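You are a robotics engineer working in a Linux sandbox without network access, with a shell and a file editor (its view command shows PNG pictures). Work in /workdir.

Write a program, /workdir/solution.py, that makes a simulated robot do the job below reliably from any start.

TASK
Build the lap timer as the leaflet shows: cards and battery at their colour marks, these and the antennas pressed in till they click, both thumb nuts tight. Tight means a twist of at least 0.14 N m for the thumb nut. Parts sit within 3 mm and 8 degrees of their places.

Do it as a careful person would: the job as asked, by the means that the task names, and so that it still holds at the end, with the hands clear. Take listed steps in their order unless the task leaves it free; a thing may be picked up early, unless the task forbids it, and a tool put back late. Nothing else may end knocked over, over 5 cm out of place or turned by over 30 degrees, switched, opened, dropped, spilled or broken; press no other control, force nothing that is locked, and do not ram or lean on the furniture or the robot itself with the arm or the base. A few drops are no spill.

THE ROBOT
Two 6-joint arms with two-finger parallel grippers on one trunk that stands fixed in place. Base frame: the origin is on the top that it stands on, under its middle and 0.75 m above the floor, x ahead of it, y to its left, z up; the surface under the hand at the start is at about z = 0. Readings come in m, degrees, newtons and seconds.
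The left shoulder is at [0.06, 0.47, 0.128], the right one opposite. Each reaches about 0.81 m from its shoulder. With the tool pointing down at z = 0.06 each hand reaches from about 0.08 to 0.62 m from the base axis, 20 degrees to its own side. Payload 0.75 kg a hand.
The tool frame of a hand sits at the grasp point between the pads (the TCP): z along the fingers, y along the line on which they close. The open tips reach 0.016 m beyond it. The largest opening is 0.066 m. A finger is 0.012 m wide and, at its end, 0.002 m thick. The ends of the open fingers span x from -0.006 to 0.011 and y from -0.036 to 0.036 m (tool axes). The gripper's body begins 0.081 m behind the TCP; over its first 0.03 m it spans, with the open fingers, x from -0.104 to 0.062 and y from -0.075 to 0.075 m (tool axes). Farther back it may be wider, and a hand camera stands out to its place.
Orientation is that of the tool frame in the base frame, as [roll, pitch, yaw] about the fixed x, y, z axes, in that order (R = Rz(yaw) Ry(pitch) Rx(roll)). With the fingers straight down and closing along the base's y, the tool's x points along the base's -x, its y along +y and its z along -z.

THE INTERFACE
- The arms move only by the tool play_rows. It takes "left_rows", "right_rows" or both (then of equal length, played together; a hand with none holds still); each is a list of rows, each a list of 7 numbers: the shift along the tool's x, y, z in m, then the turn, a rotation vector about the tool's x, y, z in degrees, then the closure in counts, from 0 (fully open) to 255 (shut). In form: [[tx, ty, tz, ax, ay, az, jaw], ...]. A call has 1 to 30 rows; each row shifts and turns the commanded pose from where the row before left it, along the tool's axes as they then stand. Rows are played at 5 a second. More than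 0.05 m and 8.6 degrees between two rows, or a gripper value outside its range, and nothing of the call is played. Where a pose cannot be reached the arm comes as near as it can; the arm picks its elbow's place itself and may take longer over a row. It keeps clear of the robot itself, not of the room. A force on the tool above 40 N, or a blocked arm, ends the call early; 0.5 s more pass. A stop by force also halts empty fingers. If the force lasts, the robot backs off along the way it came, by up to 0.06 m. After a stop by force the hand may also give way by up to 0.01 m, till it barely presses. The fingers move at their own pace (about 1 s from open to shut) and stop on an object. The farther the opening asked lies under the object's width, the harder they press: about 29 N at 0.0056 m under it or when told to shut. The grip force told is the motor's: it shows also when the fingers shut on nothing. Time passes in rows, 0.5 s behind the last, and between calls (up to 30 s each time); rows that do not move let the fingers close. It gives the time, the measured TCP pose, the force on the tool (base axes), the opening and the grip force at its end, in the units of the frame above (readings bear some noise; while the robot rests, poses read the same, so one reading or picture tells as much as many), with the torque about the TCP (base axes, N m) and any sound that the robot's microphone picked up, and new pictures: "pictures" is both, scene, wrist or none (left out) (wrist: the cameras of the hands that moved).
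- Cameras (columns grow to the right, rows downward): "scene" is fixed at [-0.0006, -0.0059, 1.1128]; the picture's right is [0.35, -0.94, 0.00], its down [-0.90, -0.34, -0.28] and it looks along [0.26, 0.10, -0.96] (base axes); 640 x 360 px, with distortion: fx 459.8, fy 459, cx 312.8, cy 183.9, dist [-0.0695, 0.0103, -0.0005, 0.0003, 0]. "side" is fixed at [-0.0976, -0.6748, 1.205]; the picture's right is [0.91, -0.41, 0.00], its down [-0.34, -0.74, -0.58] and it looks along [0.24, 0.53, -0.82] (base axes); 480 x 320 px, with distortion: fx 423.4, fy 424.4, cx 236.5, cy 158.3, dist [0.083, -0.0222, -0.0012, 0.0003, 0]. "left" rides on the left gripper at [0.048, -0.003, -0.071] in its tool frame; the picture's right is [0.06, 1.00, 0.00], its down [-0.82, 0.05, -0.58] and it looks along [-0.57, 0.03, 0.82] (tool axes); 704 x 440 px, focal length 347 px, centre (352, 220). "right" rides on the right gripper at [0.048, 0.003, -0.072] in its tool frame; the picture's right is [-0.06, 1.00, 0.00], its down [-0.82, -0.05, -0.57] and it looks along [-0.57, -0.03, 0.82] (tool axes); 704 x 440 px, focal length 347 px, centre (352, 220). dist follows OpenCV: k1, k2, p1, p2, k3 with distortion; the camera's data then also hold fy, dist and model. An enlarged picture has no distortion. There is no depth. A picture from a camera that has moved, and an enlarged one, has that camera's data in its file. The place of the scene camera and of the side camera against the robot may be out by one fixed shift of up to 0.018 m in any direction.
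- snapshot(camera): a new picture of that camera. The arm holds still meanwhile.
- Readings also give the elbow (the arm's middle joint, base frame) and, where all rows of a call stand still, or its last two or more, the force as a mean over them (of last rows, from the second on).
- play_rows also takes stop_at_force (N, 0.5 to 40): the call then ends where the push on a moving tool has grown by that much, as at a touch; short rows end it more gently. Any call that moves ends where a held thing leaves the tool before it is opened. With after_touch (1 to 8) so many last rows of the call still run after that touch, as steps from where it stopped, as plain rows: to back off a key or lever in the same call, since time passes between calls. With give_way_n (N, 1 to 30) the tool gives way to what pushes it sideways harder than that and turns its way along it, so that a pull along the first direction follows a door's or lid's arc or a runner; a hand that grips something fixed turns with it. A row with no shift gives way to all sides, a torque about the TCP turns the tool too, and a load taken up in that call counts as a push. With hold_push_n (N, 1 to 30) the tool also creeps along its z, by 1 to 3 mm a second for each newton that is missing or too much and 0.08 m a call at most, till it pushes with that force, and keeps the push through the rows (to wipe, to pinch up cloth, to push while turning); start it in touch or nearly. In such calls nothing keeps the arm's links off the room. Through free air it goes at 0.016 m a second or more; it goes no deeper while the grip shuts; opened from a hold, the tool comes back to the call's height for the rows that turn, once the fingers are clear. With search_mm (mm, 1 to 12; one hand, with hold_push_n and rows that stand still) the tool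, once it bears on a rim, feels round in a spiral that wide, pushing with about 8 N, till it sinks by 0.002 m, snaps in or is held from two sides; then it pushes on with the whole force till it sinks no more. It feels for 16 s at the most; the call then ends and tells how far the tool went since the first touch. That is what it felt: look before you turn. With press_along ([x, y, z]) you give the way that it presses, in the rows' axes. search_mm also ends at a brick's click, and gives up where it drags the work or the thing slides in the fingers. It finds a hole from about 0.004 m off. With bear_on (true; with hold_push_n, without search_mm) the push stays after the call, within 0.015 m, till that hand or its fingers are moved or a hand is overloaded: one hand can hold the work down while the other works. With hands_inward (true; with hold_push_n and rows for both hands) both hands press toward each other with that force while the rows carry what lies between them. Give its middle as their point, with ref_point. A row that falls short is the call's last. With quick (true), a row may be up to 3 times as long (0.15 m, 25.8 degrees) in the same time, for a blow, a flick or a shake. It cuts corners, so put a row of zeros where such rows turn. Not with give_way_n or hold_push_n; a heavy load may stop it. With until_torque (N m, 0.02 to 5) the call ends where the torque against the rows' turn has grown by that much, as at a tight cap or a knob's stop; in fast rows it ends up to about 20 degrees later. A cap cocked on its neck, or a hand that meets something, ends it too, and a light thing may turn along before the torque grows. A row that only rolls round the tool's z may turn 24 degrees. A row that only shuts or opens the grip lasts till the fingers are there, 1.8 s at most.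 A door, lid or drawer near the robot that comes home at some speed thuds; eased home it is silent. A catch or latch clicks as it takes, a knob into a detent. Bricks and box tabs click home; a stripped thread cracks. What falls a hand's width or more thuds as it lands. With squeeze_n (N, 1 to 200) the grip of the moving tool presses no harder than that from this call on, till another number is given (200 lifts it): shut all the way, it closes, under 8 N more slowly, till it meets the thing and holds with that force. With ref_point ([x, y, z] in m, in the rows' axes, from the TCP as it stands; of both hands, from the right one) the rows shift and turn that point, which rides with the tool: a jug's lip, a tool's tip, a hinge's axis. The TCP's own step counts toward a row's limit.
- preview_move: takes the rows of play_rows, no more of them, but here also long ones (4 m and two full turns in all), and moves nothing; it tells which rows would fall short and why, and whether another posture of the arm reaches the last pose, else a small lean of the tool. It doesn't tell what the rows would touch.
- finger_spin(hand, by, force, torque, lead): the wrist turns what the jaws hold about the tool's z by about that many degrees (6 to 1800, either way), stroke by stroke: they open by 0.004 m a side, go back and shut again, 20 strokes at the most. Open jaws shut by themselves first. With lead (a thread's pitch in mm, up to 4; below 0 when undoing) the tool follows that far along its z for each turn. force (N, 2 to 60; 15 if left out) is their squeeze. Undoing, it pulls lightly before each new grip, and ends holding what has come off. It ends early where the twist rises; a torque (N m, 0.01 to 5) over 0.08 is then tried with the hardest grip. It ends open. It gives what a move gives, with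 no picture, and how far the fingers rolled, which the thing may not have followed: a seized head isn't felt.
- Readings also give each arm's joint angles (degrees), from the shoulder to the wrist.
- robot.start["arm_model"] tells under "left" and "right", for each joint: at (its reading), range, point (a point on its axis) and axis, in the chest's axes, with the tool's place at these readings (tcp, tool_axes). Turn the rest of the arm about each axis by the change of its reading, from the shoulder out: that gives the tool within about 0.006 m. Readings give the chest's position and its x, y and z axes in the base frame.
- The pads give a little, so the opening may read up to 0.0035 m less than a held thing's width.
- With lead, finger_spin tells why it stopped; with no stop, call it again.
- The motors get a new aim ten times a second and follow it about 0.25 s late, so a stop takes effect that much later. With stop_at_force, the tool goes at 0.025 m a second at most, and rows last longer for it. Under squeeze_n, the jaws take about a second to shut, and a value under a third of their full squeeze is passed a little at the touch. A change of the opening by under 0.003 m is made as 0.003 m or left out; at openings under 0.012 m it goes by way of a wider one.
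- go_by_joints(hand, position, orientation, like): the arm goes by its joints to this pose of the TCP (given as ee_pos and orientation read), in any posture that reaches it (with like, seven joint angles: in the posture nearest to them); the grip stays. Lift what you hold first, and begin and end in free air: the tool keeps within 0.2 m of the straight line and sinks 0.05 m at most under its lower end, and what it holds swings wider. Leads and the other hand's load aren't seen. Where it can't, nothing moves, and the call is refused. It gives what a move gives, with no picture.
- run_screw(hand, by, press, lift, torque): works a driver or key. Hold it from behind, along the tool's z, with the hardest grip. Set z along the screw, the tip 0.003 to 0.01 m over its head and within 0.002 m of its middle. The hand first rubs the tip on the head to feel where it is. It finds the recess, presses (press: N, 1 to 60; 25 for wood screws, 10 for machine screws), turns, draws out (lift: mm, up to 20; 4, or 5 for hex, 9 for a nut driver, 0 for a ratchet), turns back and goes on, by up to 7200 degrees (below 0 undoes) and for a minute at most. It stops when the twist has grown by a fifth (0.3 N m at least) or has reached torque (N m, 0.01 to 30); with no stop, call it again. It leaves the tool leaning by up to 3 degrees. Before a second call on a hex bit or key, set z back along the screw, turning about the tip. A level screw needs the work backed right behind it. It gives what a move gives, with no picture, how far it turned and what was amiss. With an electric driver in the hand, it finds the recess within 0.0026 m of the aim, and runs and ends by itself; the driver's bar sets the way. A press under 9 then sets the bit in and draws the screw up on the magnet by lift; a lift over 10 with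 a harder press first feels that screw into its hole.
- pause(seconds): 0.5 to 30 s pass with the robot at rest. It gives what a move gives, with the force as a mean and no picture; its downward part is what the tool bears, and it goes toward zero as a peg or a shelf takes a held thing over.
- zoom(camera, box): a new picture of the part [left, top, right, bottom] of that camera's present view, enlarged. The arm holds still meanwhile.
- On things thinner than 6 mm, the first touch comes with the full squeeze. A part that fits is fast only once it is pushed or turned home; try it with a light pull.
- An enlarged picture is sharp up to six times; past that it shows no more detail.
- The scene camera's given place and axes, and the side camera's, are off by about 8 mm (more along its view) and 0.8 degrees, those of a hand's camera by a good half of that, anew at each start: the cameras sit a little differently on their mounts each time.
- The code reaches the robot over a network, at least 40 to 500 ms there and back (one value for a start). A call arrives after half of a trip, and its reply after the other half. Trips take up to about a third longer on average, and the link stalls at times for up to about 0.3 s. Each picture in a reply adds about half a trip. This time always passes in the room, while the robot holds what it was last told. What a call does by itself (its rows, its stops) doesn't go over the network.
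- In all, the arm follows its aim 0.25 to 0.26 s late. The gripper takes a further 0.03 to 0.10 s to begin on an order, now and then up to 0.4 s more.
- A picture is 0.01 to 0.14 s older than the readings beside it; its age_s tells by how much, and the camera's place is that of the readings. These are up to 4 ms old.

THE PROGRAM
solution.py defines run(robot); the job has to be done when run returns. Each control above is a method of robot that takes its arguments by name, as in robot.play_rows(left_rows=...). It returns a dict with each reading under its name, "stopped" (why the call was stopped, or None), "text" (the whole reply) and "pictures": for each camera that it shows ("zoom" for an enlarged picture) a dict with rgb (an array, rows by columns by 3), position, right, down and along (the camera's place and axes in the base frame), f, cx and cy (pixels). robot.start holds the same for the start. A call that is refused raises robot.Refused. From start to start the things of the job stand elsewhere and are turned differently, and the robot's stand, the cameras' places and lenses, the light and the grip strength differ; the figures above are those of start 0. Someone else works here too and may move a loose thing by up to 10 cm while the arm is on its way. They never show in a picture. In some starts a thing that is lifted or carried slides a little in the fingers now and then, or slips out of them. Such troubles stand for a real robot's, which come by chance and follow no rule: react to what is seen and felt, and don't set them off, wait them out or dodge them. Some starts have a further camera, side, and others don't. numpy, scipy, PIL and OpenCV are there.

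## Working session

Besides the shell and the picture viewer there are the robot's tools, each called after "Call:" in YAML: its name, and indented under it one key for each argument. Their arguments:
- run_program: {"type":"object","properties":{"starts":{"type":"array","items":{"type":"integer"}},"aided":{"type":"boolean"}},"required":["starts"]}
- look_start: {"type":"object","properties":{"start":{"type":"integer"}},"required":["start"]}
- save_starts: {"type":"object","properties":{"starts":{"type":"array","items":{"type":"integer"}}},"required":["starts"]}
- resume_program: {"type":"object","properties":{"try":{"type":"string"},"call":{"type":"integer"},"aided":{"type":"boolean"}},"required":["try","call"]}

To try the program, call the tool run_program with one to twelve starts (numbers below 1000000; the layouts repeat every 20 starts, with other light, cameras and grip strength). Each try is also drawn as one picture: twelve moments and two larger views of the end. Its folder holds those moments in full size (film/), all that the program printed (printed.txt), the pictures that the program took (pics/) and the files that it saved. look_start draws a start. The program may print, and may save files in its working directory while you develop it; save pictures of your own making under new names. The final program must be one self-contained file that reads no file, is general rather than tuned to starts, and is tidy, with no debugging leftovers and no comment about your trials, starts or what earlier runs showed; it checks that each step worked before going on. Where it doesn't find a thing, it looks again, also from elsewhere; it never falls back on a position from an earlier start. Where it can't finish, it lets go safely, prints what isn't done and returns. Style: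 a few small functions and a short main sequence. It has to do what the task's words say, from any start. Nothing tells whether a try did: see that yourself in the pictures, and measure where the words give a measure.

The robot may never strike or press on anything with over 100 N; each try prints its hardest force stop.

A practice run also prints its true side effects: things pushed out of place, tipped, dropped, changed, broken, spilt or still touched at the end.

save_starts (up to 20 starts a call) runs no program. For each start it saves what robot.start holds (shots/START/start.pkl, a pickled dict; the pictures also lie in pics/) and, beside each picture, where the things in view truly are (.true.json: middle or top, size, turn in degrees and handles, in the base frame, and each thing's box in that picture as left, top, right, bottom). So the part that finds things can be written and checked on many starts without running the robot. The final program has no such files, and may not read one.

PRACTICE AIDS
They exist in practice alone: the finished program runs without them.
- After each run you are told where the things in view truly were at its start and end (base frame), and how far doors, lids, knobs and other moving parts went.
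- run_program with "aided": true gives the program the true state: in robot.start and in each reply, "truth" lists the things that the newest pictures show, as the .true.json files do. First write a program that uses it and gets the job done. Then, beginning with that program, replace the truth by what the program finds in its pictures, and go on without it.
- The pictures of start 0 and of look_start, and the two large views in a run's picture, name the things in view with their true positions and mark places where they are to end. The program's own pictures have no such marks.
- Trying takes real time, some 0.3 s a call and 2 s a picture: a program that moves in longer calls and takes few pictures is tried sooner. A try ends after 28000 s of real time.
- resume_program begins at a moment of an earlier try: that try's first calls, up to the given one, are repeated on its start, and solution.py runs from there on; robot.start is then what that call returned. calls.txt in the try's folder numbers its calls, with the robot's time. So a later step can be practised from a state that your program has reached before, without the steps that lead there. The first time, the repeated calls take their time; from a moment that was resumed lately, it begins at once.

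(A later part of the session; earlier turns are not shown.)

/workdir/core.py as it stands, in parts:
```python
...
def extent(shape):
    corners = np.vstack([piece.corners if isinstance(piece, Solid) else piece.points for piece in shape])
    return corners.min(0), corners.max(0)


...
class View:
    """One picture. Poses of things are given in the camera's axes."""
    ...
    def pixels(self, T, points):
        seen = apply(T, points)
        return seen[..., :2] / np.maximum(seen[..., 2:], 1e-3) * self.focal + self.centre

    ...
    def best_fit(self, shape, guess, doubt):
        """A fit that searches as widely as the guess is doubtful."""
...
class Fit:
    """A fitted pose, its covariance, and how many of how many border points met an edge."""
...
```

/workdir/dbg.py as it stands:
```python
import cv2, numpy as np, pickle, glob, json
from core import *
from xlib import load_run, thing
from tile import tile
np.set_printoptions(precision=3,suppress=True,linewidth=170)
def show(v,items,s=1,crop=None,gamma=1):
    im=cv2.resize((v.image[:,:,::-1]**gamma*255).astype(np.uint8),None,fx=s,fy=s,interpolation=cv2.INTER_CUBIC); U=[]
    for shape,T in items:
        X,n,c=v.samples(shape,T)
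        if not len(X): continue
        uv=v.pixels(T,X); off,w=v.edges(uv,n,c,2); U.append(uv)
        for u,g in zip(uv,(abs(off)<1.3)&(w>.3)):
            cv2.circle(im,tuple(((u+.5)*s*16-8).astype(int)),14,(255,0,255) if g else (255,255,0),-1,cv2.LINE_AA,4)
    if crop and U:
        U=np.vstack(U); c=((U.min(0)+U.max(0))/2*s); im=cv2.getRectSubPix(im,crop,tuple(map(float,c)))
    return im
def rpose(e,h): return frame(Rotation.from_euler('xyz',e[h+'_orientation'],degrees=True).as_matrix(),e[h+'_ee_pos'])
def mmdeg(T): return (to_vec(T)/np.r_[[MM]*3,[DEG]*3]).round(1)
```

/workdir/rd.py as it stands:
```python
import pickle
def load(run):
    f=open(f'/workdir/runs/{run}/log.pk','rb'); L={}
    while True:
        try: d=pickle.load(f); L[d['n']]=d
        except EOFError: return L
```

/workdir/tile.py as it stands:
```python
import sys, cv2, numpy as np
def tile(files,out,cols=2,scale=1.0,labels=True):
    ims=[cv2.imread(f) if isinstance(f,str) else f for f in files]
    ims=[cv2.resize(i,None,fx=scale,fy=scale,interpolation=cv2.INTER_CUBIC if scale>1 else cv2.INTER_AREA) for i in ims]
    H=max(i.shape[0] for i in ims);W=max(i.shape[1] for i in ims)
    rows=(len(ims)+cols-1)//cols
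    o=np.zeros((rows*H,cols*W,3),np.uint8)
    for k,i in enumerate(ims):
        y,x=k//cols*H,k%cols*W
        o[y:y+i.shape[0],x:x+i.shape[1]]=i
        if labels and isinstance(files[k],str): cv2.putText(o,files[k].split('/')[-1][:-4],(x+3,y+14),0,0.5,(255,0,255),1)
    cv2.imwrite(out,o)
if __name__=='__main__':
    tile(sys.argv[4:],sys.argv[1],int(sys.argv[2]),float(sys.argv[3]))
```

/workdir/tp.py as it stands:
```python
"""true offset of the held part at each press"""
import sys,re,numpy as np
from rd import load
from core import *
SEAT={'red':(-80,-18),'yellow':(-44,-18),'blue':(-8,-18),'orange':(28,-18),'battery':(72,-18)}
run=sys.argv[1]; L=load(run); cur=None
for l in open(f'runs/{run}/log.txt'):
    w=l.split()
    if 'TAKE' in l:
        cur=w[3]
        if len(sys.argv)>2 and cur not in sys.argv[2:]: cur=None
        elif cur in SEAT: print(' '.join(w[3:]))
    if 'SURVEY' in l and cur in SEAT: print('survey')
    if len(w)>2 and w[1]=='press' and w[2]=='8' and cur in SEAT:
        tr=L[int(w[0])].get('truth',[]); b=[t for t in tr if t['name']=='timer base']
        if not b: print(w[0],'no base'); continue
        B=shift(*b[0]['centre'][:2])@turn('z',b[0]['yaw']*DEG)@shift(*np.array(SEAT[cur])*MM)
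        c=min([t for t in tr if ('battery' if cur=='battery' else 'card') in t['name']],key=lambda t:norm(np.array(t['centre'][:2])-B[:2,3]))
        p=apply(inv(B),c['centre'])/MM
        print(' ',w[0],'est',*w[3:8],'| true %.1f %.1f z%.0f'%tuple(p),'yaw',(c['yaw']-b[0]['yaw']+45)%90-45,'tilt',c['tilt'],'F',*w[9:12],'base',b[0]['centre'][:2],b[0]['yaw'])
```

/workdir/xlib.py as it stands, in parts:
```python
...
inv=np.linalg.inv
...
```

```bash
cd /workdir
python3 tp.py 031_start232 red | head -16 | cut -c1-110; python3 te.py card 028 031 | awk 'NR==1 || ($1*$1+$2*$2+$3*$3>7)'; sed -n '/^  58 .*TAKE/,/^ 130 /p' runs/031_start232/log.txt | grep -E 'see|shut' | cut -c1-120
```

```text
red card right w34 tilt45 at 267.3 177.3 14.0
  90 est 0.3 -0.1 6.0 tilt 0.4 | true 2.4 -1.6 z36 yaw 0.0 tilt 7 F -0.4 0.7 15.3 base [0.206, -0.163] -176.0
  114 est -0.7 0.2 6.3 tilt 0.4 | true 1.4 -1.6 z36 yaw 0.0 tilt 6 F -1.5 -1.5 15.4 base [0.206, -0.163] -176.
  134 est -0.5 1.6 6.3 tilt 0.4 | true 1.5 -0.6 z36 yaw 0.0 tilt 7 F 1.3 0.9 13.3 base [0.206, -0.163] -176.0
  154 est -0.6 -2.2 6.4 tilt 0.5 | true 1.3 -3.6 z36 yaw 0.0 tilt 7 F 0.4 1.7 15.4 base [0.206, -0.163] -176.0
  178 est 1.3 -0.7 6.4 tilt 0.5 | true 3.4 -2.7 z36 yaw 0.0 tilt 7 F -0.7 1.4 15.5 base [0.206, -0.163] -176.0
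  194 est -1.9 -1.0 6.4 tilt 0.4 | true 0.4 -2.5 z36 yaw 0.0 tilt 7 F -0.1 -1.8 15.0 base [0.206, -0.163] -176
  210 est 1.5 1.7 6.4 tilt 0.5 | true 3.6 0.3 z36 yaw 0.0 tilt 7 F 0.7 1.0 16.3 base [0.206, -0.163] -176.0
  226 est -2.2 -1.9 6.5 tilt 0.5 | true 0.3 -3.5 z36 yaw 0.0 tilt 7 F -0.8 1.7 14.0 base [0.206, -0.163] -176.
  242 est 1.7 -2.4 6.4 tilt 0.6 | true 4.3 -3.8 z36 yaw 0.0 tilt 7 F 0.2 -1.5 16.7 base [0.206, -0.163] -176.0
  258 est -2.2 1.5 6.5 tilt 0.5 | true 0.5 -0.5 z36 yaw 0.0 tilt 7 F 0.3 1.1 15.6 base [0.206, -0.163] -176.0
survey
  290 est -0.8 -0.8 6.6 tilt 0.6 | true 1.4 -2.6 z36 yaw 0.0 tilt 7 F 0.2 1.8 15.0 base [0.206, -0.163] -176.0
  306 est -0.7 -0.4 6.3 tilt 0.6 | true 1.4 -2.6 z36 yaw 0.0 tilt 7 F -1.5 0.5 16.1 base [0.206, -0.163] -176.
  322 est -0.3 1.7 6.4 tilt 0.6 | true 2.6 0.4 z36 yaw 0.0 tilt 8 F -1.1 1.0 16.6 base [0.206, -0.163] -176.0
  338 est -0.4 -2.3 6.6 tilt 0.5 | true 2.3 -3.6 z36 yaw 0.0 tilt 8 F 0.9 -2.4 12.6 base [0.206, -0.163] -176.
card 84 mean [-0.3  0.  -0. ] sd [1.  0.9 1.3]
    -3.8  -0.6  -1.3 ang -32 tilt 0 232 1290 w9 7.9
    -0.9   1.0  -4.5 ang  -3 tilt 1 227 128 w34 11.6
     0.5   1.1  -2.4 ang  17 tilt 2 209 233 w34 8.8
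     1.0   0.6  -2.8 ang  17 tilt 2 209 158 w34 9.6
     1.2   0.9  -3.1 ang  19 tilt 5 201 367 w34 10.0
    -1.3  -1.0  -3.2 ang  28 tilt 1 226 133 w34 3.1
    -0.5  -0.1  -5.3 ang  29 tilt 1 226 93 w34 11.2
    -0.3   1.4  -4.3 ang  32 tilt 1 231 92 w34 3.9
    -1.9  -2.0   1.5 ang  37 tilt 7 232 90 w34 6.0
    -2.2  -1.2   1.0 ang  38 tilt 8 232 290 w34 6.6
    -2.7  -1.1   0.2 ang  38 tilt 10 232 486 w34 6.6
    -3.6  -1.3   0.2 ang  39 tilt 11 232 678 w34 6.4
    -3.6  -1.8   0.2 ang  40 tilt 12 232 870 w34 6.8
battery 18 mean [ 0.1 -0.1  0.5] sd [0.8 0.5 0.5]
cover 18 mean [-0.2 -0.1  0.1] sd [0.7 1.  0.4]
nut 31 mean [ 1.4 -0.3  0.7] sd [1.1 0.8 2.6]
antenna 48 mean [ 0.6 -0.2  0.5] sd [0.9 0.8 0.8]
  62    see part 57/74   1.6 -3.1 -0.4 0.1 -1.5 0.1 | res -0.1 -0.0 -0.3 0.1 -1.3 -0.0
  71    see part 74/95   -0.1 -0.1 -1.2 -0.1 -1.1 0.0 | res -0.2 -0.0 -0.8 -0.1 -0.9 -0.0
  75    shut 32.8
  82    see part 80/83  J1 -3.9 -0.0 -1.4 0.0 5.9 -0.5 | res -0.0 -0.0 -0.4 0.1 -0.4 -0.4
  82    see base 139/173   -0.0 0.5 0.1 0.0 -0.0 0.2 | res -0.0 0.0 0.1 -0.0 0.0 0.0
  97    see part 72/76   -0.1 -0.1 -1.1 0.3 -0.5 -0.4 | res -0.1 -0.0 -0.5 0.3 -0.2 -0.3
  97    see base 151/187   -0.3 -0.0 0.1 0.0 0.0 -0.0 | res -0.0 -0.0 0.1 0.0 0.0 -0.0
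 121    see part 72/77   -0.1 -0.1 -1.2 0.3 -0.3 -0.3 | res -0.1 -0.0 -0.6 0.3 -0.2 -0.3
 121    see base 152/186   -0.1 0.0 0.2 -0.0 0.1 -0.0 | res -0.1 -0.0 0.2 -0.0 0.0 -0.0
 141    see part 74/78   -0.2 -0.1 -1.2 0.3 -0.3 -0.3 | res -0.1 -0.0 -0.6 0.2 -0.2 -0.2
 141    see base 152/187   0.3 0.1 0.1 -0.0 0.0 0.1 | res -0.0 -0.0 0.1 -0.0 0.0 0.0
 161    see part 74/78   -0.2 -0.1 -1.2 0.3 -0.3 -0.3 | res -0.1 -0.0 -0.6 0.3 -0.2 -0.3
 161    see base 150/186   -0.5 -0.0 0.3 -0.0 0.0 0.0 | res -0.1 -0.0 0.2 -0.0 0.0 -0.0
 185    see part 72/80   -0.1 -0.0 -0.9 0.2 -0.3 -0.2 | res -0.1 -0.0 -0.5 0.2 -0.3 -0.2
 185    see base 152/188   -0.0 -0.2 0.4 -0.0 0.0 -0.1 | res -0.1 -0.0 0.3 -0.0 0.0 -0.0
 201    see part 75/79   -0.2 -0.1 -1.1 0.2 -0.2 -0.2 | res -0.1 -0.0 -0.6 0.2 -0.2 -0.2
 201    see base 152/187   -0.2 0.1 0.4 -0.0 0.0 -0.0 | res -0.2 -0.0 0.4 -0.0 0.0 -0.0
 217    see part 74/78   -0.1 -0.1 -1.2 0.2 -0.3 -0.2 | res -0.1 -0.0 -0.6 0.2 -0.2 -0.2
 217    see base 150/186   -0.2 -0.0 0.4 -0.0 0.0 0.0 | res -0.1 -0.0 0.4 -0.0 0.0 0.0
 233    see part 76/81   -0.2 -0.1 -1.1 0.2 -0.2 -0.2 | res -0.1 -0.0 -0.6 0.2 -0.2 -0.2
 233    see base 151/187   -0.1 -0.1 0.3 -0.0 0.0 0.1 | res -0.1 -0.0 0.3 -0.0 0.0 0.0
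 249    see part 74/79   -0.2 -0.0 -1.0 0.2 -0.2 -0.2 | res -0.1 -0.0 -0.5 0.2 -0.2 -0.2
 249    see base 153/189   -0.1 -0.0 0.4 -0.0 0.0 0.0 | res -0.1 -0.0 0.4 -0.0 0.0 0.0
 277    see base 501/575   0.8 -0.5 2.7 -0.0 -0.0 -0.2 | res 0.6 -0.2 2.0 -0.0 -0.0 -0.0
 281    see part 74/79   -0.1 -0.0 -1.2 0.2 -0.3 -0.2 | res -0.1 -0.0 -0.6 0.2 -0.1 -0.2
 281    see base 153/188   -0.3 0.2 0.3 0.0 0.0 0.2 | res -0.1 -0.0 0.3 0.0 0.0 0.0
 297    see part 75/80   -0.1 -0.0 -0.9 0.2 -0.2 -0.2 | res -0.1 -0.0 -0.5 0.2 -0.2 -0.2
 297    see base 153/189   -0.2 -0.1 0.4 -0.0 0.0 0.0 | res -0.2 -0.0 0.4 -0.0 0.0 0.0
 313    see part 77/82   -0.2 -0.1 -1.2 0.2 -0.2 -0.2 | res -0.1 -0.0 -0.6 0.2 -0.2 -0.2
 313    see base 149/185   -0.1 0.2 0.2 -0.0 0.0 -0.0 | res -0.1 -0.0 0.2 -0.0 0.0 -0.0
 329    see part 76/80   -0.2 -0.0 -0.9 0.2 -0.1 -0.3 | res -0.1 -0.0 -0.5 0.2 -0.1 -0.3
 329    see base 151/189   0.1 -0.1 0.4 -0.0 0.0 0.0 | res -0.1 -0.0 0.4 -0.0 0.0 0.0
 345    see part 76/80   -0.2 -0.1 -1.3 0.1 -0.3 -0.2 | res -0.1 -0.0 -0.7 0.1 -0.2 -0.2
 345    see base 150/186   -0.4 -0.1 0.5 -0.0 0.0 -0.0 | res -0.2 -0.0 0.4 -0.0 0.0 -0.0
 361    see part 73/79   -0.2 -0.1 -1.0 0.2 -0.1 -0.2 | res -0.1 -0.0 -0.6 0.2 -0.2 -0.2
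 361    see base 149/186   -0.0 -0.1 0.4 -0.0 0.0 0.0 | res -0.2 -0.0 0.4 -0.0 0.0 0.0
 381    see part 76/80   -0.2 -0.1 -1.2 0.1 -0.3 -0.2 | res -0.1 -0.0 -0.6 0.1 -0.2 -0.2
 381    see base 149/187   -0.2 -0.2 0.4 -0.0 0.0 -0.0 | res -0.2 -0.0 0.4 -0.0 0.0 -0.0
 401    see part 76/80   -0.2 -0.1 -1.2 0.1 -0.2 -0.2 | res -0.1 -0.0 -0.7 0.1 -0.2 -0.2
 401    see base 149/186   -0.2 0.2 0.6 -0.0 0.0 0.0 | res -0.2 -0.0 0.6 -0.0 0.0 0.0
 417    see part 78/81   -0.2 -0.1 -1.0 0.1 -0.1 -0.3 | res -0.1 -0.0 -0.6 0.1 -0.2 -0.3
 417    see base 150/186   -0.2 0.1 0.5 -0.0 0.0 0.0 | res -0.2 -0.0 0.5 -0.0 0.0 0.0
 433    see part 75/81   -0.1 -0.0 -0.8 0.1 -0.1 -0.3 | res -0.1 -0.0 -0.4 0.1 -0.1 -0.3
 433    see base 148/187   -0.0 -0.1 0.4 -0.0 0.0 0.0 | res -0.1 -0.0 0.4 -0.0 0.0 0.0
 465    see base 498/575   0.5 -0.5 2.1 -0.0 -0.0 -0.2 | res 0.5 -0.2 1.7 -0.0 -0.0 -0.0
 469    see part 76/82   -0.0 -0.0 -0.8 0.1 -0.2 -0.3 | res -0.1 -0.0 -0.4 0.1 -0.1 -0.3
 469    see base 150/186   -0.4 0.1 0.4 0.0 0.0 0.1 | res -0.2 -0.0 0.4 0.0 0.0 0.0
 493    see part 79/85   -0.1 -0.0 -0.8 0.1 -0.2 -0.2 | res -0.1 -0.0 -0.4 0.1 -0.2 -0.2
 493    see base 148/184   -0.2 -0.0 0.4 -0.0 0.0 0.1 | res -0.2 -0.0 0.4 -0.0 0.0 0.0
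 513    see part 81/87   -0.2 -0.0 -0.8 0.0 -0.1 -0.1 | res -0.1 -0.0 -0.5 0.0 -0.2 -0.1
 513    see base 147/186   -0.2 -0.1 0.6 -0.0 0.0 -0.1 | res -0.2 -0.0 0.6 -0.0 0.0 -0.0
 529    see part 80/85   -0.2 -0.0 -0.9 0.1 -0.2 -0.1 | res -0.1 -0.0 -0.5 0.1 -0.2 -0.1
 529    see base 147/186   -0.2 0.0 0.4 -0.0 0.0 -0.0 | res -0.1 -0.0 0.4 -0.0 0.0 -0.0
 545    see part 78/87   -0.2 -0.0 -1.0 0.0 -0.2 -0.1 | res -0.1 -0.0 -0.5 0.0 -0.2 -0.1
 545    see base 145/183   -0.4 -0.1 0.6 -0.0 0.0 0.1 | res -0.2 -0.0 0.6 -0.0 0.0 0.0
 561    see part 79/87   -0.1 -0.0 -0.9 0.0 -0.2 -0.0 | res -0.1 -0.0 -0.5 0.0 -0.2 -0.0
 561    see base 146/185   0.1 -0.0 0.8 -0.0 0.0 -0.0 | res -0.3 -0.0 0.8 -0.0 0.0 -0.0
 581    see part 79/86   -0.2 -0.0 -1.0 0.0 -0.2 -0.1 | res -0.1 -0.0 -0.5 0.0 -0.2 -0.1
 581    see base 147/186   -0.2 0.2 0.4 -0.0 0.0 0.0 | res -0.2 -0.0 0.4 -0.0 0.0 0.0
 597    see part 80/86   -0.2 -0.0 -1.0 0.0 -0.2 -0.0 | res -0.1 -0.0 -0.6 0.0 -0.2 -0.0
 597    see base 147/186   -0.2 -0.0 0.4 -0.0 0.0 -0.1 | res -0.2 -0.0 0.4 -0.0 0.0 -0.0
 613    see part 82/86   -0.2 -0.1 -1.2 0.1 -0.2 -0.0 | res -0.1 -0.0 -0.6 0.1 -0.2 -0.0
 613    see base 147/189   -0.2 -0.2 0.4 -0.0 0.0 0.0 | res -0.2 -0.0 0.4 -0.0 0.0 0.0
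 633    see part 81/86   -0.1 -0.0 -0.8 0.1 -0.3 -0.0 | res -0.1 -0.0 -0.4 0.1 -0.2 -0.0
 633    see base 148/186   -0.2 0.1 0.5 -0.0 0.0 0.0 | res -0.2 -0.0 0.5 -0.0 0.0 0.0
 661    see base 503/575   0.6 -0.4 1.7 -0.0 -0.0 -0.1 | res 0.4 -0.1 1.4 -0.0 -0.0 -0.0
 665    see part 81/86   -0.0 -0.0 -0.9 0.0 -0.3 0.0 | res -0.1 -0.0 -0.4 0.0 -0.2 0.0
 665    see base 146/185   -0.2 0.1 0.4 -0.0 0.0 0.1 | res -0.1 -0.0 0.4 -0.0 0.0 0.0
 685    see part 81/87   -0.2 -0.0 -0.9 0.1 -0.2 0.1 | res -0.1 -0.0 -0.5 0.1 -0.2 0.0
 685    see base 142/186   -0.2 -0.3 0.5 -0.0 0.0 -0.0 | res -0.2 -0.0 0.5 -0.0 0.0 0.0
 705    see part 81/88   -0.2 -0.0 -0.8 0.1 -0.2 -0.0 | res -0.1 -0.0 -0.4 0.1 -0.2 -0.0
 705    see base 144/184   -0.3 0.1 0.6 -0.0 0.0 -0.1 | res -0.2 -0.0 0.5 -0.0 0.0 -0.0
 721    see part 84/88   -0.2 -0.0 -0.9 0.1 -0.2 0.0 | res -0.1 -0.0 -0.5 0.1 -0.2 0.0
 721    see base 137/186  J0 -0.0 0.0 0.4 -0.0 0.0 0.0 | res -0.1 -0.0 0.4 -0.0 0.0 0.0
 737    see part 80/88   -0.2 -0.0 -0.8 0.1 -0.1 0.0 | res -0.1 -0.0 -0.4 0.1 -0.2 0.0
 737    see base 145/184   -0.2 -0.1 0.5 -0.0 0.0 0.0 | res -0.2 -0.0 0.4 -0.0 0.0 0.0
 753    see part 82/89   -0.1 -0.0 -0.7 0.2 -0.2 0.1 | res -0.1 -0.0 -0.4 0.2 -0.2 0.1
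 753    see base 135/184  J0 -0.2 0.1 0.5 -0.0 0.0 0.1 | res -0.2 -0.0 0.5 -0.0 0.0 0.0
 769    see part 82/87   -0.1 -0.0 -0.7 0.2 -0.2 0.1 | res -0.1 -0.0 -0.4 0.1 -0.2 0.1
 769    see base 137/186  J0 -0.1 0.1 0.6 -0.0 0.0 -0.0 | res -0.2 -0.0 0.6 -0.0 0.0 -0.0
 789    see part 81/90   -0.2 -0.0 -0.9 0.1 -0.2 0.1 | res -0.1 -0.0 -0.5 0.1 -0.2 0.1
 789    see base 144/184   -0.2 -0.2 0.4 -0.0 0.0 0.0 | res -0.1 -0.0 0.4 -0.0 0.0 0.0
 805    see part 82/89   -0.2 -0.0 -1.0 0.2 -0.3 0.1 | res -0.1 -0.0 -0.5 0.2 -0.2 0.1
 805    see base 140/178   -0.3 -0.1 0.5 -0.0 0.0 -0.1 | res -0.2 -0.0 0.5 -0.0 0.0 -0.0
 825    see part 79/90   -0.1 -0.0 -0.8 0.2 -0.8 0.6 | res -0.1 -0.0 -0.5 0.2 -0.6 0.6
 825    see base 136/174   -0.2 -0.1 0.4 -0.0 0.0 -0.0 | res -0.1 -0.0 0.4 -0.0 0.0 -0.0
 857    see base 501/575   0.6 -0.1 1.4 -0.0 0.0 -0.1 | res 0.3 -0.1 1.2 -0.0 0.0 -0.0
 861    see part 80/87   -0.1 -0.0 -0.9 0.2 -0.0 0.0 | res -0.1 -0.0 -0.5 0.1 -0.0 0.0
 861    see base 147/186   -0.2 0.1 0.5 -0.0 0.0 0.1 | res -0.2 -0.0 0.5 -0.0 0.0 0.0
 877    see part 80/88   -0.1 -0.0 -0.8 0.1 -0.0 0.0 | res -0.1 -0.0 -0.4 0.1 -0.1 0.0
 877    see base 135/173   -0.2 -0.3 0.3 0.0 0.0 -0.1 | res -0.1 -0.0 0.3 0.0 0.0 -0.0
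 897    see part 79/90   -0.1 -0.0 -0.7 0.3 -0.8 0.8 | res -0.1 -0.0 -0.4 0.2 -0.6 0.7
 897    see base 133/172   -0.1 0.1 0.3 -0.0 0.0 0.0 | res -0.1 -0.0 0.3 -0.0 0.0 0.0
 917    see part 82/89   -0.2 -0.0 -0.9 0.2 -0.0 0.2 | res -0.1 -0.0 -0.5 0.2 -0.1 0.2
 917    see base 134/176   -0.1 0.0 0.5 -0.0 0.0 -0.0 | res -0.2 -0.0 0.5 -0.0 0.0 -0.0
 933    see part 79/89   -0.2 -0.0 -0.9 0.2 0.0 0.0 | res -0.1 -0.0 -0.5 0.2 -0.1 0.0
 933    see base 132/171   -0.1 -0.2 0.6 -0.0 0.0 0.0 | res -0.2 -0.0 0.6 -0.0 0.0 0.0
 953    see part 80/88   -0.2 -0.0 -0.9 0.2 -0.1 0.1 | res -0.1 -0.0 -0.5 0.2 -0.1 0.1
 953    see base 145/185   -0.3 0.2 0.6 -0.0 0.0 -0.0 | res -0.2 -0.0 0.5 -0.0 0.0 -0.0
 969    see part 75/90   -0.1 -0.0 -0.8 0.3 -0.7 1.0 | res -0.1 -0.0 -0.4 0.2 -0.5 1.0
 969    see base 133/172   -0.3 -0.1 0.4 -0.0 0.0 0.0 | res -0.2 -0.0 0.4 -0.0 0.0 0.0
 989    see part 78/90   -0.2 -0.0 -0.9 0.3 -0.5 0.8 | res -0.1 -0.0 -0.5 0.2 -0.4 0.7
 989    see base 133/172   -0.2 -0.0 0.4 -0.0 0.0 -0.0 | res -0.1 -0.0 0.4 -0.0 0.0 -0.0
1005    see part 81/89   -0.3 -0.1 -1.1 0.2 -0.0 0.2 | res -0.1 -0.0 -0.6 0.2 -0.1 0.2
1005    see base 137/177   -0.1 0.3 0.2 -0.0 0.0 -0.0 | res -0.1 0.0 0.2 -0.0 0.0 -0.0
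1025    see part 81/89   -0.2 -0.1 -1.0 0.2 -0.1 0.2 | res -0.1 -0.0 -0.5 0.2 -0.2 0.1
1025    see base 134/172   -0.1 -0.4 0.4 -0.0 0.0 -0.0 | res -0.1 -0.0 0.4 -0.0 0.0 -0.0
1057    see base 499/575   0.5 -0.1 1.2 -0.0 -0.0 -0.1 | res 0.3 -0.1 1.0 -0.0 -0.0 -0.0
1060    see part 91/107   -0.1 -0.1 -1.5 0.2 -0.4 0.1 | res -0.1 -0.1 -0.7 0.2 -0.2 0.1
1065    see part 39/91  J1 -7.5 3.3 1.2 -0.6 -2.1 -15.1 | res 0.0 0.0 0.2 -0.1 -0.4 -0.6
1069    see part 37/65  J1 -19.0 5.2 -0.2 -4.2 -4.5 -16.2 | res -0.1 -0.0 0.2 -0.8 -1.1 -0.6
1074    see part 78/156  J1 -5.8 -1.8 8.1 4.0 12.3 0.6 | res -0.9 0.2 1.6 0.7 2.3 0.1
1079    shut 0.0
1095    see base 500/575   0.3 -0.1 1.0 -0.0 0.0 -0.0 | res 0.2 -0.1 0.9 -0.0 0.0 -0.0
1099    see part 137/143   -2.2 -0.2 -0.8 0.2 -0.1 -0.5 | res -1.9 -0.1 -0.9 0.0 -0.1 -0.5
1103    see part 150/156   -1.0 0.0 -0.6 0.3 0.1 -1.0 | res -0.8 -0.0 -0.5 0.1 0.1 -0.8
1107    shut 32.8
1112    see part 125/126   -0.3 -0.1 -0.0 -0.3 0.8 -0.8 | res -0.1 -0.0 -0.1 -0.2 0.5 -0.7
1116    see part 71/73   -0.1 2.3 4.3 -1.4 -0.1 -0.9 | res 0.1 0.9 4.2 -1.4 -0.2 -0.8
1124    see part 84/100   -0.1 1.3 6.6 -1.4 0.2 -0.7 | res 0.0 0.6 4.4 -1.5 -0.1 -0.7
1128    shut 7.6
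1136    see part 54/69   -0.0 -0.7 -0.6 -0.0 -0.2 -0.4 | res -0.0 -0.0 -0.2 0.3 -0.2 -0.4
1136    see base 237/279   0.6 -0.6 -1.0 0.0 0.0 -0.1 | res 0.3 0.1 -0.6 0.0 0.0 -0.0
1160    see part 70/70   0.6 2.4 0.2 0.3 0.1 0.1 | res 0.0 0.0 0.3 0.2 0.1 0.0
1165    see part 87/90   0.1 0.2 0.3 0.2 0.1 -0.0 | res 0.0 0.0 0.2 0.2 0.1 -0.0
1169    shut 7.6
1176    see part 59/70   0.0 0.1 0.3 -0.4 0.1 -0.2 | res 0.0 0.0 0.2 -0.3 0.1 -0.2
1176    see base 292/329   0.3 0.1 -0.7 -0.0 -0.0 0.0 | res 0.1 0.1 -0.5 -0.0 -0.0 0.0
1196    see part 59/69   0.0 -0.0 -0.0 -0.2 0.1 -0.2 | res 0.0 -0.0 -0.0 -0.1 0.1 -0.2
1196    see base 293/332   -0.0 0.2 -0.4 -0.0 -0.0 -0.0 | res 0.1 0.0 -0.3 -0.0 -0.0 -0.0
1215    see part 143/143   4.1 3.4 0.8 -0.1 0.7 0.2 | res -0.4 0.1 0.6 -0.1 0.7 0.0
1224    see part 156/156   -0.3 -0.2 0.9 0.1 0.5 0.3 | res -0.2 -0.0 0.3 0.1 0.5 0.2
1232    shut 32.8
1237    see part 121/140   0.5 -0.0 0.4 -0.3 -0.4 -0.2 | res 0.2 -0.0 -0.1 -0.3 -0.1 -0.2
1237    see base 155/183   -0.2 -0.2 0.0 -0.0 -0.0 0.1 | res 0.0 -0.0 0.0 -0.0 0.0 0.0
1257    see part 79/80   -2.4 -9.7 5.0 0.4 0.0 0.1 | res 0.0 -3.3 4.5 0.4 -0.0 0.0
1262    see part 100/119   -0.2 -3.3 2.6 1.5 -0.6 -0.3 | res 0.0 -1.9 2.0 1.5 -0.6 -0.2
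1266    shut 7.6
1273    see part 92/97   0.0 -0.5 0.2 0.8 0.2 -0.1 | res 0.0 -0.3 0.2 0.7 0.2 -0.1
1273    see base 144/181   0.1 0.0 -0.6 0.0 -0.1 -0.0 | res -0.1 0.2 -0.3 -0.0 -0.0 -0.0
1301    see part 92/103  J1 0.0 5.8 5.0 18.4 0.4 -0.3 | res 0.0 -0.3 -0.7 0.7 0.3 -0.3
1301    see base 155/178   -0.0 0.2 -0.1 0.0 0.0 -0.0 | res -0.0 0.1 -0.1 0.0 0.0 -0.0
1325    see part 73/102  J0 -0.0 -0.0 0.4 2.2 0.5 0.0 | res -0.0 -0.2 0.3 0.7 0.5 0.0
1325    see base 221/263   0.0 0.9 -0.5 0.0 -0.0 -0.2 | res -0.1 0.2 -0.4 0.0 -0.0 -0.0
1354    see part 158/175   0.0 -1.4 -0.7 -0.6 -0.5 -0.1 | res 0.0 -0.0 0.0 -0.1 -0.4 -0.1
1358    see part 142/179   -0.2 0.2 -0.2 -0.0 -0.6 -0.0 | res -0.0 0.0 0.0 -0.1 -0.6 -0.0
1362    shut 42.6
1370    see part 120/146   0.3 -0.1 0.2 -0.3 -0.3 0.1 | res 0.0 -0.0 0.0 -0.2 -0.1 0.1
1370    see base 153/188   -1.6 0.4 0.2 0.0 0.0 0.2 | res -0.0 0.0 0.0 -0.0 -0.0 0.0
1396    see cover 278/278   1.6 -1.0 -1.6 0.2 0.0 0.1 | res 0.3 0.0 -1.3 0.0 0.0 0.0
1400    see cover 276/276   0.2 -0.0 -1.1 0.1 0.0 -0.1 | res 0.2 -0.0 -0.8 0.1 0.0 -0.0
1404    shut 57.1
1410    see cover 282/282   0.7 0.0 -1.0 -0.0 0.1 -0.0 | res 0.2 0.0 -0.5 -0.0 0.1 -0.0
1415    see cover 280/280   0.0 0.1 -0.2 0.1 0.2 0.1 | res 0.0 0.0 -0.0 0.0 0.0 0.0
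1421    see cover 295/295   -1.1 -0.7 0.2 -0.1 0.0 -0.1 | res -0.1 0.0 0.2 -0.0 0.0 -0.0
1425    see cover 293/293   0.0 0.0 0.4 -0.1 0.0 -0.0 | res -0.1 0.0 0.3 -0.0 0.0 -0.0
1429    shut 57.1
1436    see base 110/136   1.1 -0.6 0.3 0.0 0.0 -0.0 | res -0.0 -0.1 0.3 -0.0 0.0 -0.0
1440    see cover 275/275   -0.0 0.0 0.2 0.0 0.1 0.0 | res -0.0 0.0 0.0 -0.0 0.0 0.0
1458    see cover 286/292   0.1 0.3 0.2 -0.2 0.3 -0.0 | res -0.0 0.0 0.0 -0.0 0.0 -0.0
1464    see part 75/80   0.9 1.1 -5.8 0.3 -3.2 -0.5 | res 1.8 -0.3 -5.7 0.3 -3.1 -0.2
1468    see part 87/92   1.9 -0.2 -3.9 -0.6 -2.6 0.4 | res 1.6 -0.2 -3.9 -0.6 -2.5 0.1
1472    shut 18.5
1477    see part 72/78   2.1 -0.3 -3.6 1.6 -1.8 0.4 | res 1.6 -0.3 -3.0 1.6 -1.4 0.3
1477    see cover 222/232   -0.2 -0.6 0.3 0.2 0.1 0.0 | res -0.2 -0.2 0.3 0.2 0.1 0.0
1477    see base 42/64  J1 0.0 -0.4 -0.0 0.0 0.0 0.2 | res 0.0 -0.3 -0.0 0.0 -0.0 0.2
1499    see part 82/87   2.1 -0.0 -2.8 0.4 -5.0 -0.2 | res 0.8 -0.1 -2.3 0.3 -3.8 -0.1
1507    see part 84/96   2.2 1.0 -1.9 2.3 -2.5 -0.0 | res 0.6 0.3 -1.3 2.3 -2.4 -0.0
1512    shut 18.5
1518    see part 90/95   0.4 1.3 -1.0 1.7 -3.9 -0.5 | res 0.3 0.2 -0.7 1.6 -3.8 -0.5
1523    shut 18.5
1529    see part 78/94   0.1 2.6 -0.9 -0.1 -3.2 0.4 | res 0.3 0.2 -0.8 -0.1 -3.1 0.4
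1539    shut 18.5
1545    see part 81/94   -0.2 2.3 -1.5 1.1 -3.6 -0.1 | res 0.5 0.2 -1.1 1.0 -3.5 -0.1
1550    shut 18.5
1556    see part 69/94  J0 -0.6 1.6 -0.5 -0.3 -1.7 -0.6 | res 0.2 0.1 -0.4 -0.3 -1.7 -0.6
1562    shut 18.5
1568    see part 70/96  J0 0.0 0.6 -0.6 0.1 -1.2 0.9 | res 0.2 0.1 -0.4 0.1 -1.2 0.8
1573    shut 18.5
1579    see part 75/88   -0.0 0.4 -1.3 0.3 0.8 0.6 | res 0.4 0.2 -1.0 0.3 0.8 0.5
1588    shut 18.5
1594    see part 69/70   0.5 0.6 -1.4 0.3 1.5 -0.7 | res 0.4 0.2 -1.1 0.3 1.5 -0.7
1603    shut 18.8
1609    see part 66/67   0.3 0.1 -1.1 -0.9 0.7 0.4 | res 0.4 0.2 -0.9 -0.9 0.7 0.4
1614    shut 18.5
1620    see part 65/66   0.5 0.2 -1.2 -1.0 0.6 0.6 | res 0.4 0.2 -1.0 -1.0 0.6 0.6
1625    shut 18.5
1631    see part 67/67   0.1 0.5 -0.8 -0.1 1.2 0.2 | res 0.3 0.1 -0.6 -0.1 1.2 0.2
1636    shut 18.5
1642    see part 66/67   0.3 0.6 -0.6 -0.6 1.1 -0.4 | res 0.2 0.1 -0.5 -0.6 1.1 -0.4
1647    shut 18.8
1656    see part 70/73   0.8 -0.8 -8.2 -1.0 2.3 1.7 | res -0.7 -0.3 -8.0 -0.9 2.2 0.6
1664    see part 68/80   -0.3 -0.4 -7.8 -0.4 1.0 0.4 | res -0.3 -0.4 -7.6 -0.4 0.9 0.2
1677    shut 18.8
1683    see part 75/88   0.1 -0.2 -3.4 0.5 -0.6 -0.8 | res 0.0 -0.2 -2.5 0.4 -0.5 -0.8
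1683    see cover 220/221  J1 0.0 6.3 0.3 -0.1 -0.3 -2.6 | res 0.2 0.1 0.3 -0.0 -0.2 -0.0
1683    see base 88/96   -0.4 -0.7 0.3 0.0 0.0 0.0 | res 0.1 -0.1 0.3 0.0 0.0 0.0
1701    see part 63/69   0.2 -0.7 -3.2 0.9 -0.1 -0.3 | res -0.1 -0.1 -2.1 0.7 -0.1 -0.2
1707    see part 85/95   1.4 2.6 -2.2 4.0 -1.3 -0.4 | res 0.4 0.6 -1.6 3.9 -1.3 -0.4
1712    shut 18.8
1718    see part 72/94   0.6 1.4 -1.3 1.3 -1.6 -0.0 | res 0.2 0.4 -1.0 1.3 -1.6 -0.0
1723    shut 18.5
1729    see part 72/95   0.6 1.4 -0.6 0.5 -1.0 0.7 | res 0.1 0.2 -0.5 0.5 -1.0 0.7
1734    shut 18.5
1740    see part 75/94   0.3 1.7 -1.6 1.2 -1.4 0.1 | res 0.3 0.5 -1.2 1.2 -1.3 0.1
1750    shut 18.5
1756    see part 71/94   0.7 1.3 -1.5 0.3 -1.4 -0.4 | res 0.3 0.4 -1.2 0.3 -1.4 -0.4
1761    shut 18.5
1767    see part 67/69   0.2 1.1 -1.6 0.9 0.1 0.3 | res 0.3 0.5 -1.2 0.9 0.1 0.3
1772    shut 18.5
1778    see part 67/67   0.4 1.0 -2.2 1.1 -0.2 0.2 | res 0.4 0.7 -1.8 1.1 -0.2 0.2
1783    shut 18.2
1789    see part 66/67   0.4 0.3 -1.6 0.6 -0.5 0.0 | res 0.3 0.5 -1.2 0.6 -0.5 0.0
1795    shut 18.5
1801    see part 66/67   0.3 1.2 -1.3 0.9 -0.2 0.5 | res 0.3 0.4 -1.0 0.9 -0.2 0.5
1806    shut 18.8
1812    see part 68/68   0.4 0.1 -1.3 1.1 -0.2 0.6 | res 0.2 0.4 -1.0 1.1 -0.2 0.6
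1818    shut 18.5
1824    see part 66/67   0.0 0.4 -1.0 0.3 -0.3 0.4 | res 0.2 0.3 -0.8 0.3 -0.2 0.4
1829    shut 18.5
1835    see part 67/67   0.1 0.6 -0.9 0.8 -0.2 0.2 | res 0.2 0.3 -0.7 0.8 -0.2 0.2
1841    shut 18.5
1847    see part 66/67   0.2 0.3 -0.8 0.7 0.1 0.1 | res 0.1 0.2 -0.6 0.7 0.1 0.1
1852    shut 18.5
1861    see part 74/84   -0.8 -2.4 0.7 -0.0 0.2 0.6 | res -0.2 0.0 0.7 -0.0 0.2 0.0
1865    see part 104/112   -0.1 -0.1 0.8 -0.1 0.1 -0.1 | res -0.2 0.0 0.7 -0.0 0.1 -0.0
1869    shut 16.2
1876    see part 87/120  J0 -0.0 0.3 0.2 0.2 0.2 0.0 | res -0.1 0.1 0.3 0.0 0.2 0.0
1876    see cover 48/50   2.6 4.0 0.7 -0.1 -0.0 2.0 | res 0.4 1.0 0.9 -0.1 0.0 0.5
1876    see base 181/182   -0.0 0.4 0.8 0.0 -0.0 0.6 | res -0.3 0.0 0.8 0.0 -0.0 0.2
1901    see part 76/83   -2.9 0.1 0.9 0.1 0.1 -0.5 | res -0.2 0.0 0.9 0.1 0.1 -0.0
1905    see part 104/113   0.1 0.1 1.0 -0.0 0.2 -0.2 | res -0.2 0.1 0.9 -0.0 0.2 -0.0
1909    shut 16.2
1917    see part 69/117  J0 -0.2 0.7 1.1 0.6 0.2 -0.0 | res -0.3 -0.6 1.8 -0.5 -0.1 -0.0
1917    see cover 198/198   -0.0 1.4 0.6 -0.2 0.1 0.1 | res -0.2 0.5 0.6 -0.2 0.1 0.0
1917    see base 40/40   -0.4 -0.1 0.3 -0.0 -0.0 0.1 | res -0.1 0.0 0.3 0.0 -0.0 0.0
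1938    see part 75/84   -1.5 -0.6 0.9 0.1 0.2 -0.6 | res -0.2 0.0 0.9 0.1 0.1 -0.0
1942    see part 105/113   -0.1 0.1 1.1 0.0 0.0 0.0 | res -0.3 0.1 1.1 0.0 0.0 0.0
1946    shut 16.2
1952    see part 87/121  J0 -0.0 0.8 0.6 0.8 0.1 -0.1 | res -0.3 0.2 0.8 0.4 0.2 -0.1
1952    see cover 46/47   0.1 0.7 0.8 -0.0 -0.0 0.0 | res 0.1 0.3 0.8 -0.0 -0.0 -0.0
1952    see base 118/118   0.0 -0.5 -0.1 0.0 -0.1 0.1 | res 0.0 -0.1 -0.1 0.0 -0.1 0.0
1974    see part 79/87   1.5 -0.5 0.8 0.0 0.3 0.3 | res -0.2 0.0 0.8 0.0 0.2 0.0
1978    see part 103/114   -0.1 0.1 1.1 -0.0 0.2 -0.1 | res -0.3 0.1 1.0 -0.0 0.2 -0.0
1982    shut 16.5
1988    see part 104/129   -0.4 0.3 1.1 0.4 0.2 0.0 | res -0.4 0.1 1.1 0.2 0.1 0.0
1988    see cover 36/36   -0.1 1.4 0.8 -0.1 -0.0 -0.0 | res 0.1 0.6 0.8 -0.1 -0.0 0.0
1988    see base 28/42  J0 -0.2 -0.2 -0.1 0.0 -0.0 -0.0 | res -0.0 -0.0 -0.1 0.0 -0.0 -0.0
```

```bash
cd /workdir
cat > t12.py <<'E'
"""redo a stored fit: t12.py file.pk -> v/a.png crops of each hypothesis"""
import pickle,sys
from core import *
from dbg import show,mmdeg
def load(f):
    im,focal,centre,bl,args=pickle.load(open(f,'rb')); v=View.__new__(View); v.image=np.float32(im)/255; v.focal,v.centre,v.blockers,v.maps=focal,centre,bl,{}
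    return v,args
if __name__=='__main__':
  rows=[]
  for f in sys.argv[1:]:
    v,args=load('runs/'+f); shape,guess,doubt=args[0]; x,y=v.pixels(guess,np.mean(extent(shape),0)).astype(int); row=[]
    fits=[Fit(guess,doubt,0,1)]+[v.best_fit(*a) for a in args]
    for ft in fits:
        print(f,ft.hits,ft.count,mmdeg(inv(guess)@ft.pose).round(1))
        im=show(v,[(shape,ft.pose)],2); im=cv2.copyMakeBorder(im,200,200,200,200,0); row.append(im[2*y:2*y+400,2*x:2*x+400])
    rows.append(np.hstack((row+[row[0]*0]*3)[:3]))
  cv2.imwrite('v/a.png',np.vstack(rows))
E
python3 t12.py 031_start232/f0082_part.pk 031_start232/f1301_part.pk
```

```text
031_start232/f0082_part.pk 0 1 [0. 0. 0. 0. 0. 0.]
031_start232/f0082_part.pk 61 83 [-0.3 -0.1 -1.5 -0.2 -1.6 -0.3]
031_start232/f0082_part.pk 80 83 [-3.9 -0.  -1.4  0.   5.9 -0.5]
031_start232/f1301_part.pk 0 1 [ 0.  0.  0.  0. -0. -0.]
031_start232/f1301_part.pk 52 99 [-0.  -0.   0.2  0.6  0.   0.3]
031_start232/f1301_part.pk 92 103 [ 0.   5.8  5.  18.4  0.4 -0.3]
```

View /workdir/v/a.png

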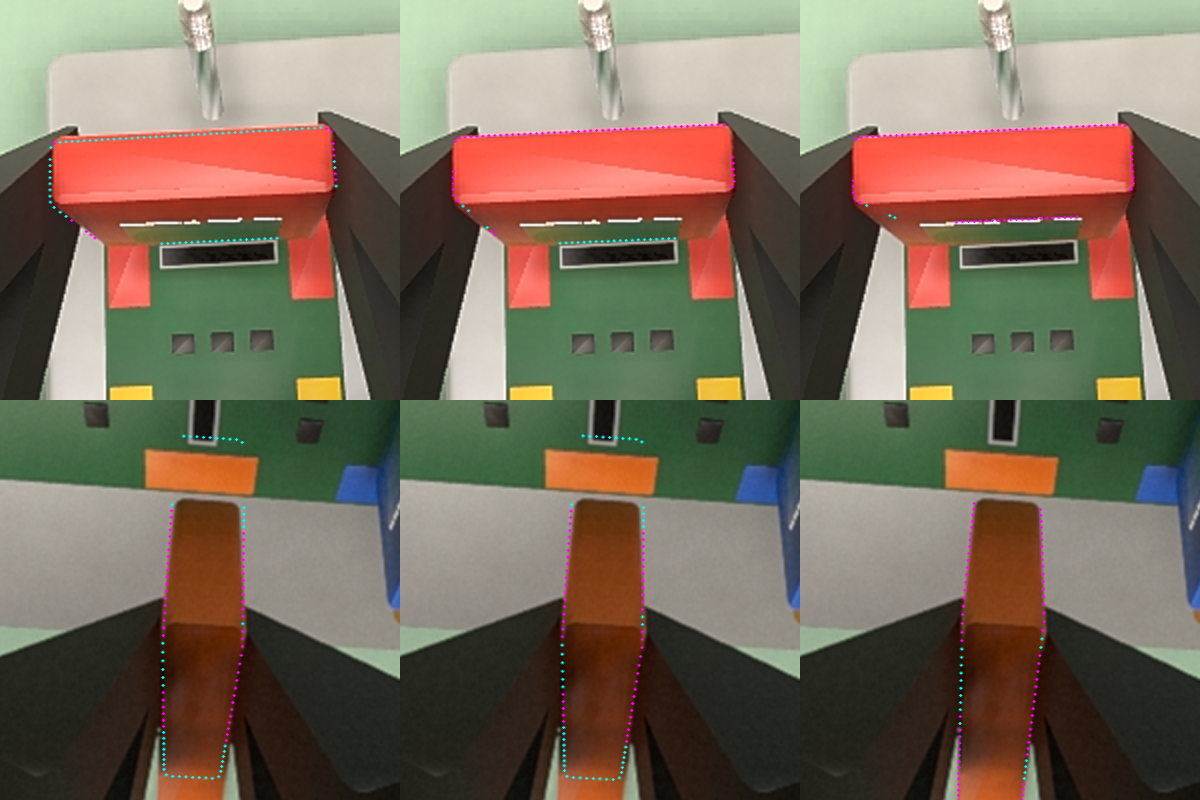

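```bash
cd /workdir && cat > rg.py <<'E'
"""rg.py RUN a b: log lines between calls a and b"""
import sys
a,b=int(sys.argv[2]),int(sys.argv[3])
for l in open(f'/workdir/runs/{sys.argv[1]}/log.txt'):
    w=l.split()
    if w and w[0].isdigit() and a<=int(w[0])<=b: print(' '.join(w)[:130])
E
python3 rg.py 031_start230 302 315; python3 rg.py 031_start229 538 552;  python3 rg.py 031_start228 172 193; python3 - <<'E'
from rd import load
import numpy as np
for run,a,b,h in(('031_start230',311,316,'right'),('031_start229',549,553,'right'),('031_start228',186,194,'left')):
    L=load(run)
    for n in range(a,b):
        d=L[n]; print(n,d['call'][:2],d[h+'_ee_pos'],d[h+'_contact_force'],d[h+'_joint angles'],'|',d['text'][:110].replace('\n',' ') if 'short' in d['text'] or 'clear' in d['text'] or 'near' in d['text'] else '')
E
```

```text
302 see cover 266/270 -0.3 -0.1 0.1 0.0 -0.0 0.1 | res -0.0 -0.0 0.0 0.0 -0.0 0.0
302 released -0.0 -0.2 -0.1 tilt 0.1
302 t409 CHECKPOINT 6
302 t409 TAKE thumb nut 1 right w20 tilt15 at 38.0 -319.6 -0.0
308 see part 73/73 1.2 0.1 -9.3 -0.4 -2.6 0.6 | res 0.7 -0.1 -8.9 -0.4 -2.4 0.2
311 land 1.0 -1.0 -0.7
312 see part 74/84 1.3 -0.1 -8.2 -0.1 -1.9 0.8 | res 1.1 -0.1 -7.7 -0.1 -1.8 0.3
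314 note refused
315 land -3.0 1.3 22.6
315 FAILED the hand did not get round the thumb nut 1
315 t425 STAND_BACK
538 stroke 0.25 turned 40 of 40 False
538 t858 CHECKPOINT 7
538 t858 TAKE thumb nut 2 right w20 tilt15 at 163.4 -370.7 -0.0
544 see part 73/75 -0.4 0.6 -8.7 -0.7 -2.8 -1.3 | res 0.8 -0.3 -8.2 -0.6 -2.6 -0.5
545 note refused
546 note refused
547 land -3.4 -0.0 26.7
548 see part 65/74 1.2 -0.6 -8.9 -0.7 -1.5 -1.3 | res 1.1 -0.5 -8.5 -0.6 -1.4 -0.6
548 note refused
549 note refused
550 note refused
551 note refused
552 land -4.7 4.4 52.0
552 FAILED the hand did not get round the thumb nut 2
552 t883 STAND_BACK
172 t267 CHECKPOINT 3
172 t267 TAKE orange card left w34 tilt0 at 149.4 337.3 14.0
177 see part 70/82 -0.4 -3.0 1.3 0.7 0.9 -1.7 | res -0.3 -0.1 1.2 0.6 0.8 -0.3
181 land -1.1 -0.9 -0.2
182 see part 130/138 -0.3 -0.0 0.9 0.8 0.5 -0.2 | res -0.2 -0.0 0.7 0.7 0.5 -0.1
184 note refused
185 land -0.3 0.1 3.8
188 note refused
189 land -0.8 1.5 4.3
192 note refused
193 land -0.9 2.6 5.2
193 FAILED the hand did not get round the orange card
193 t293 STAND_BACK
311 go [0.0294, -0.3201, 0.0422] [-1.1, 0.9, 3.1] [111.7, -17.3, 0.0, 148.3, -8.8, 62.0, -31.5] | 
312 pl [0.0293, -0.3202, 0.0413] [-0.5, 0.3, 3.0] [111.7, -17.2, 0.0, 148.4, -8.8, 61.8, -31.5] | 
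313 go [0.028, -0.3204, 0.0421] [1.2, -0.5, -3.7] [112.2, -17.4, 0.0, 148.4, -8.8, 61.8, -31.5] | 
314 go [0.0281, -0.3199, 0.0417] [-0.9, -0.2, 3.1] [112.0, -17.3, 0.0, 148.4, -8.9, 61.6, -31.5] | 
315 pl [0.0282, -0.3195, 0.0393] [-1.2, 0.9, 2.7] [111.9, -16.9, 0.0, 148.6, -8.9, 61.0, -31.5] | time: 425.3 left_ee_pos: [0.1849, 0.4705, 0.2892] left_orientation: [-179.9, 0.2, -179.9] left_contact_force: 
549 pl [0.1651, -0.3712, 0.0726] [1.3, 2.0, 1.6] [59.5, -23.4, 0.0, 146.7, -12.4, 71.3, -28.4] | 
550 pl [0.1649, -0.3714, 0.0724] [1.9, 1.9, 1.0] [59.5, -23.4, 0.0, 146.8, -12.4, 71.3, -28.4] | 
551 pl [0.1648, -0.3716, 0.0723] [0.6, 1.3, 1.5] [59.5, -23.4, 0.0, 146.8, -12.4, 71.3, -28.4] | 
552 pl [0.1648, -0.3717, 0.0722] [1.9, 2.2, -0.9] [59.5, -23.4, 0.0, 146.8, -12.4, 71.3, -28.4] | time: 883.1 left_ee_pos: [0.184, 0.4714, 0.289] left_orientation: [-179.9, 0.2, -179.4] left_contact_force: [0
186 go [0.1461, 0.3403, 0.0693] [-1.4, 0.2, -4.4] [59.3, -30.7, 0.0, 150.1, -2.5, 61.7, -47.6] | 
187 go [0.15, 0.3421, 0.0683] [-2.1, 1.4, 1.1] [58.6, -30.2, 0.0, 150.1, -3.4, 61.5, -47.7] | 
188 go [0.1463, 0.3419, 0.066] [1.5, -0.4, 2.3] [59.2, -29.9, 0.0, 150.5, -2.8, 61.3, -47.0] | 
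189 pl [0.145, 0.3413, 0.0465] [1.0, -0.7, 2.3] [59.3, -26.8, 0.0, 152.9, -2.6, 55.8, -47.0] | time: 288.5 left_ee_pos: [0.145, 0.3413, 0.0465] left_orientation: [179.9, -2.8, 72.3] left_contact_force: [1.
190 go [0.146, 0.3401, 0.0688] [-0.1, 1.6, -4.3] [59.3, -30.7, 0.0, 150.2, -2.5, 61.5, -47.1] | 
191 go [0.1495, 0.3428, 0.0675] [-3.1, 2.6, -0.4] [58.2, -30.0, 0.0, 150.2, -3.0, 61.6, -48.3] | 
192 go [0.1462, 0.3421, 0.0643] [1.9, 0.5, 4.1] [59.1, -29.4, 0.0, 150.5, -2.7, 61.1, -47.3] | 
193 pl [0.1449, 0.3424, 0.0475] [2.2, -0.8, 2.9] [59.4, -27.0, 0.0, 152.7, -2.7, 56.4, -46.8] | time: 293.4 left_ee_pos: [0.1449, 0.3424, 0.0475] left_orientation: [-179.9, -3.1, 72.4] left_contact_force: [
```

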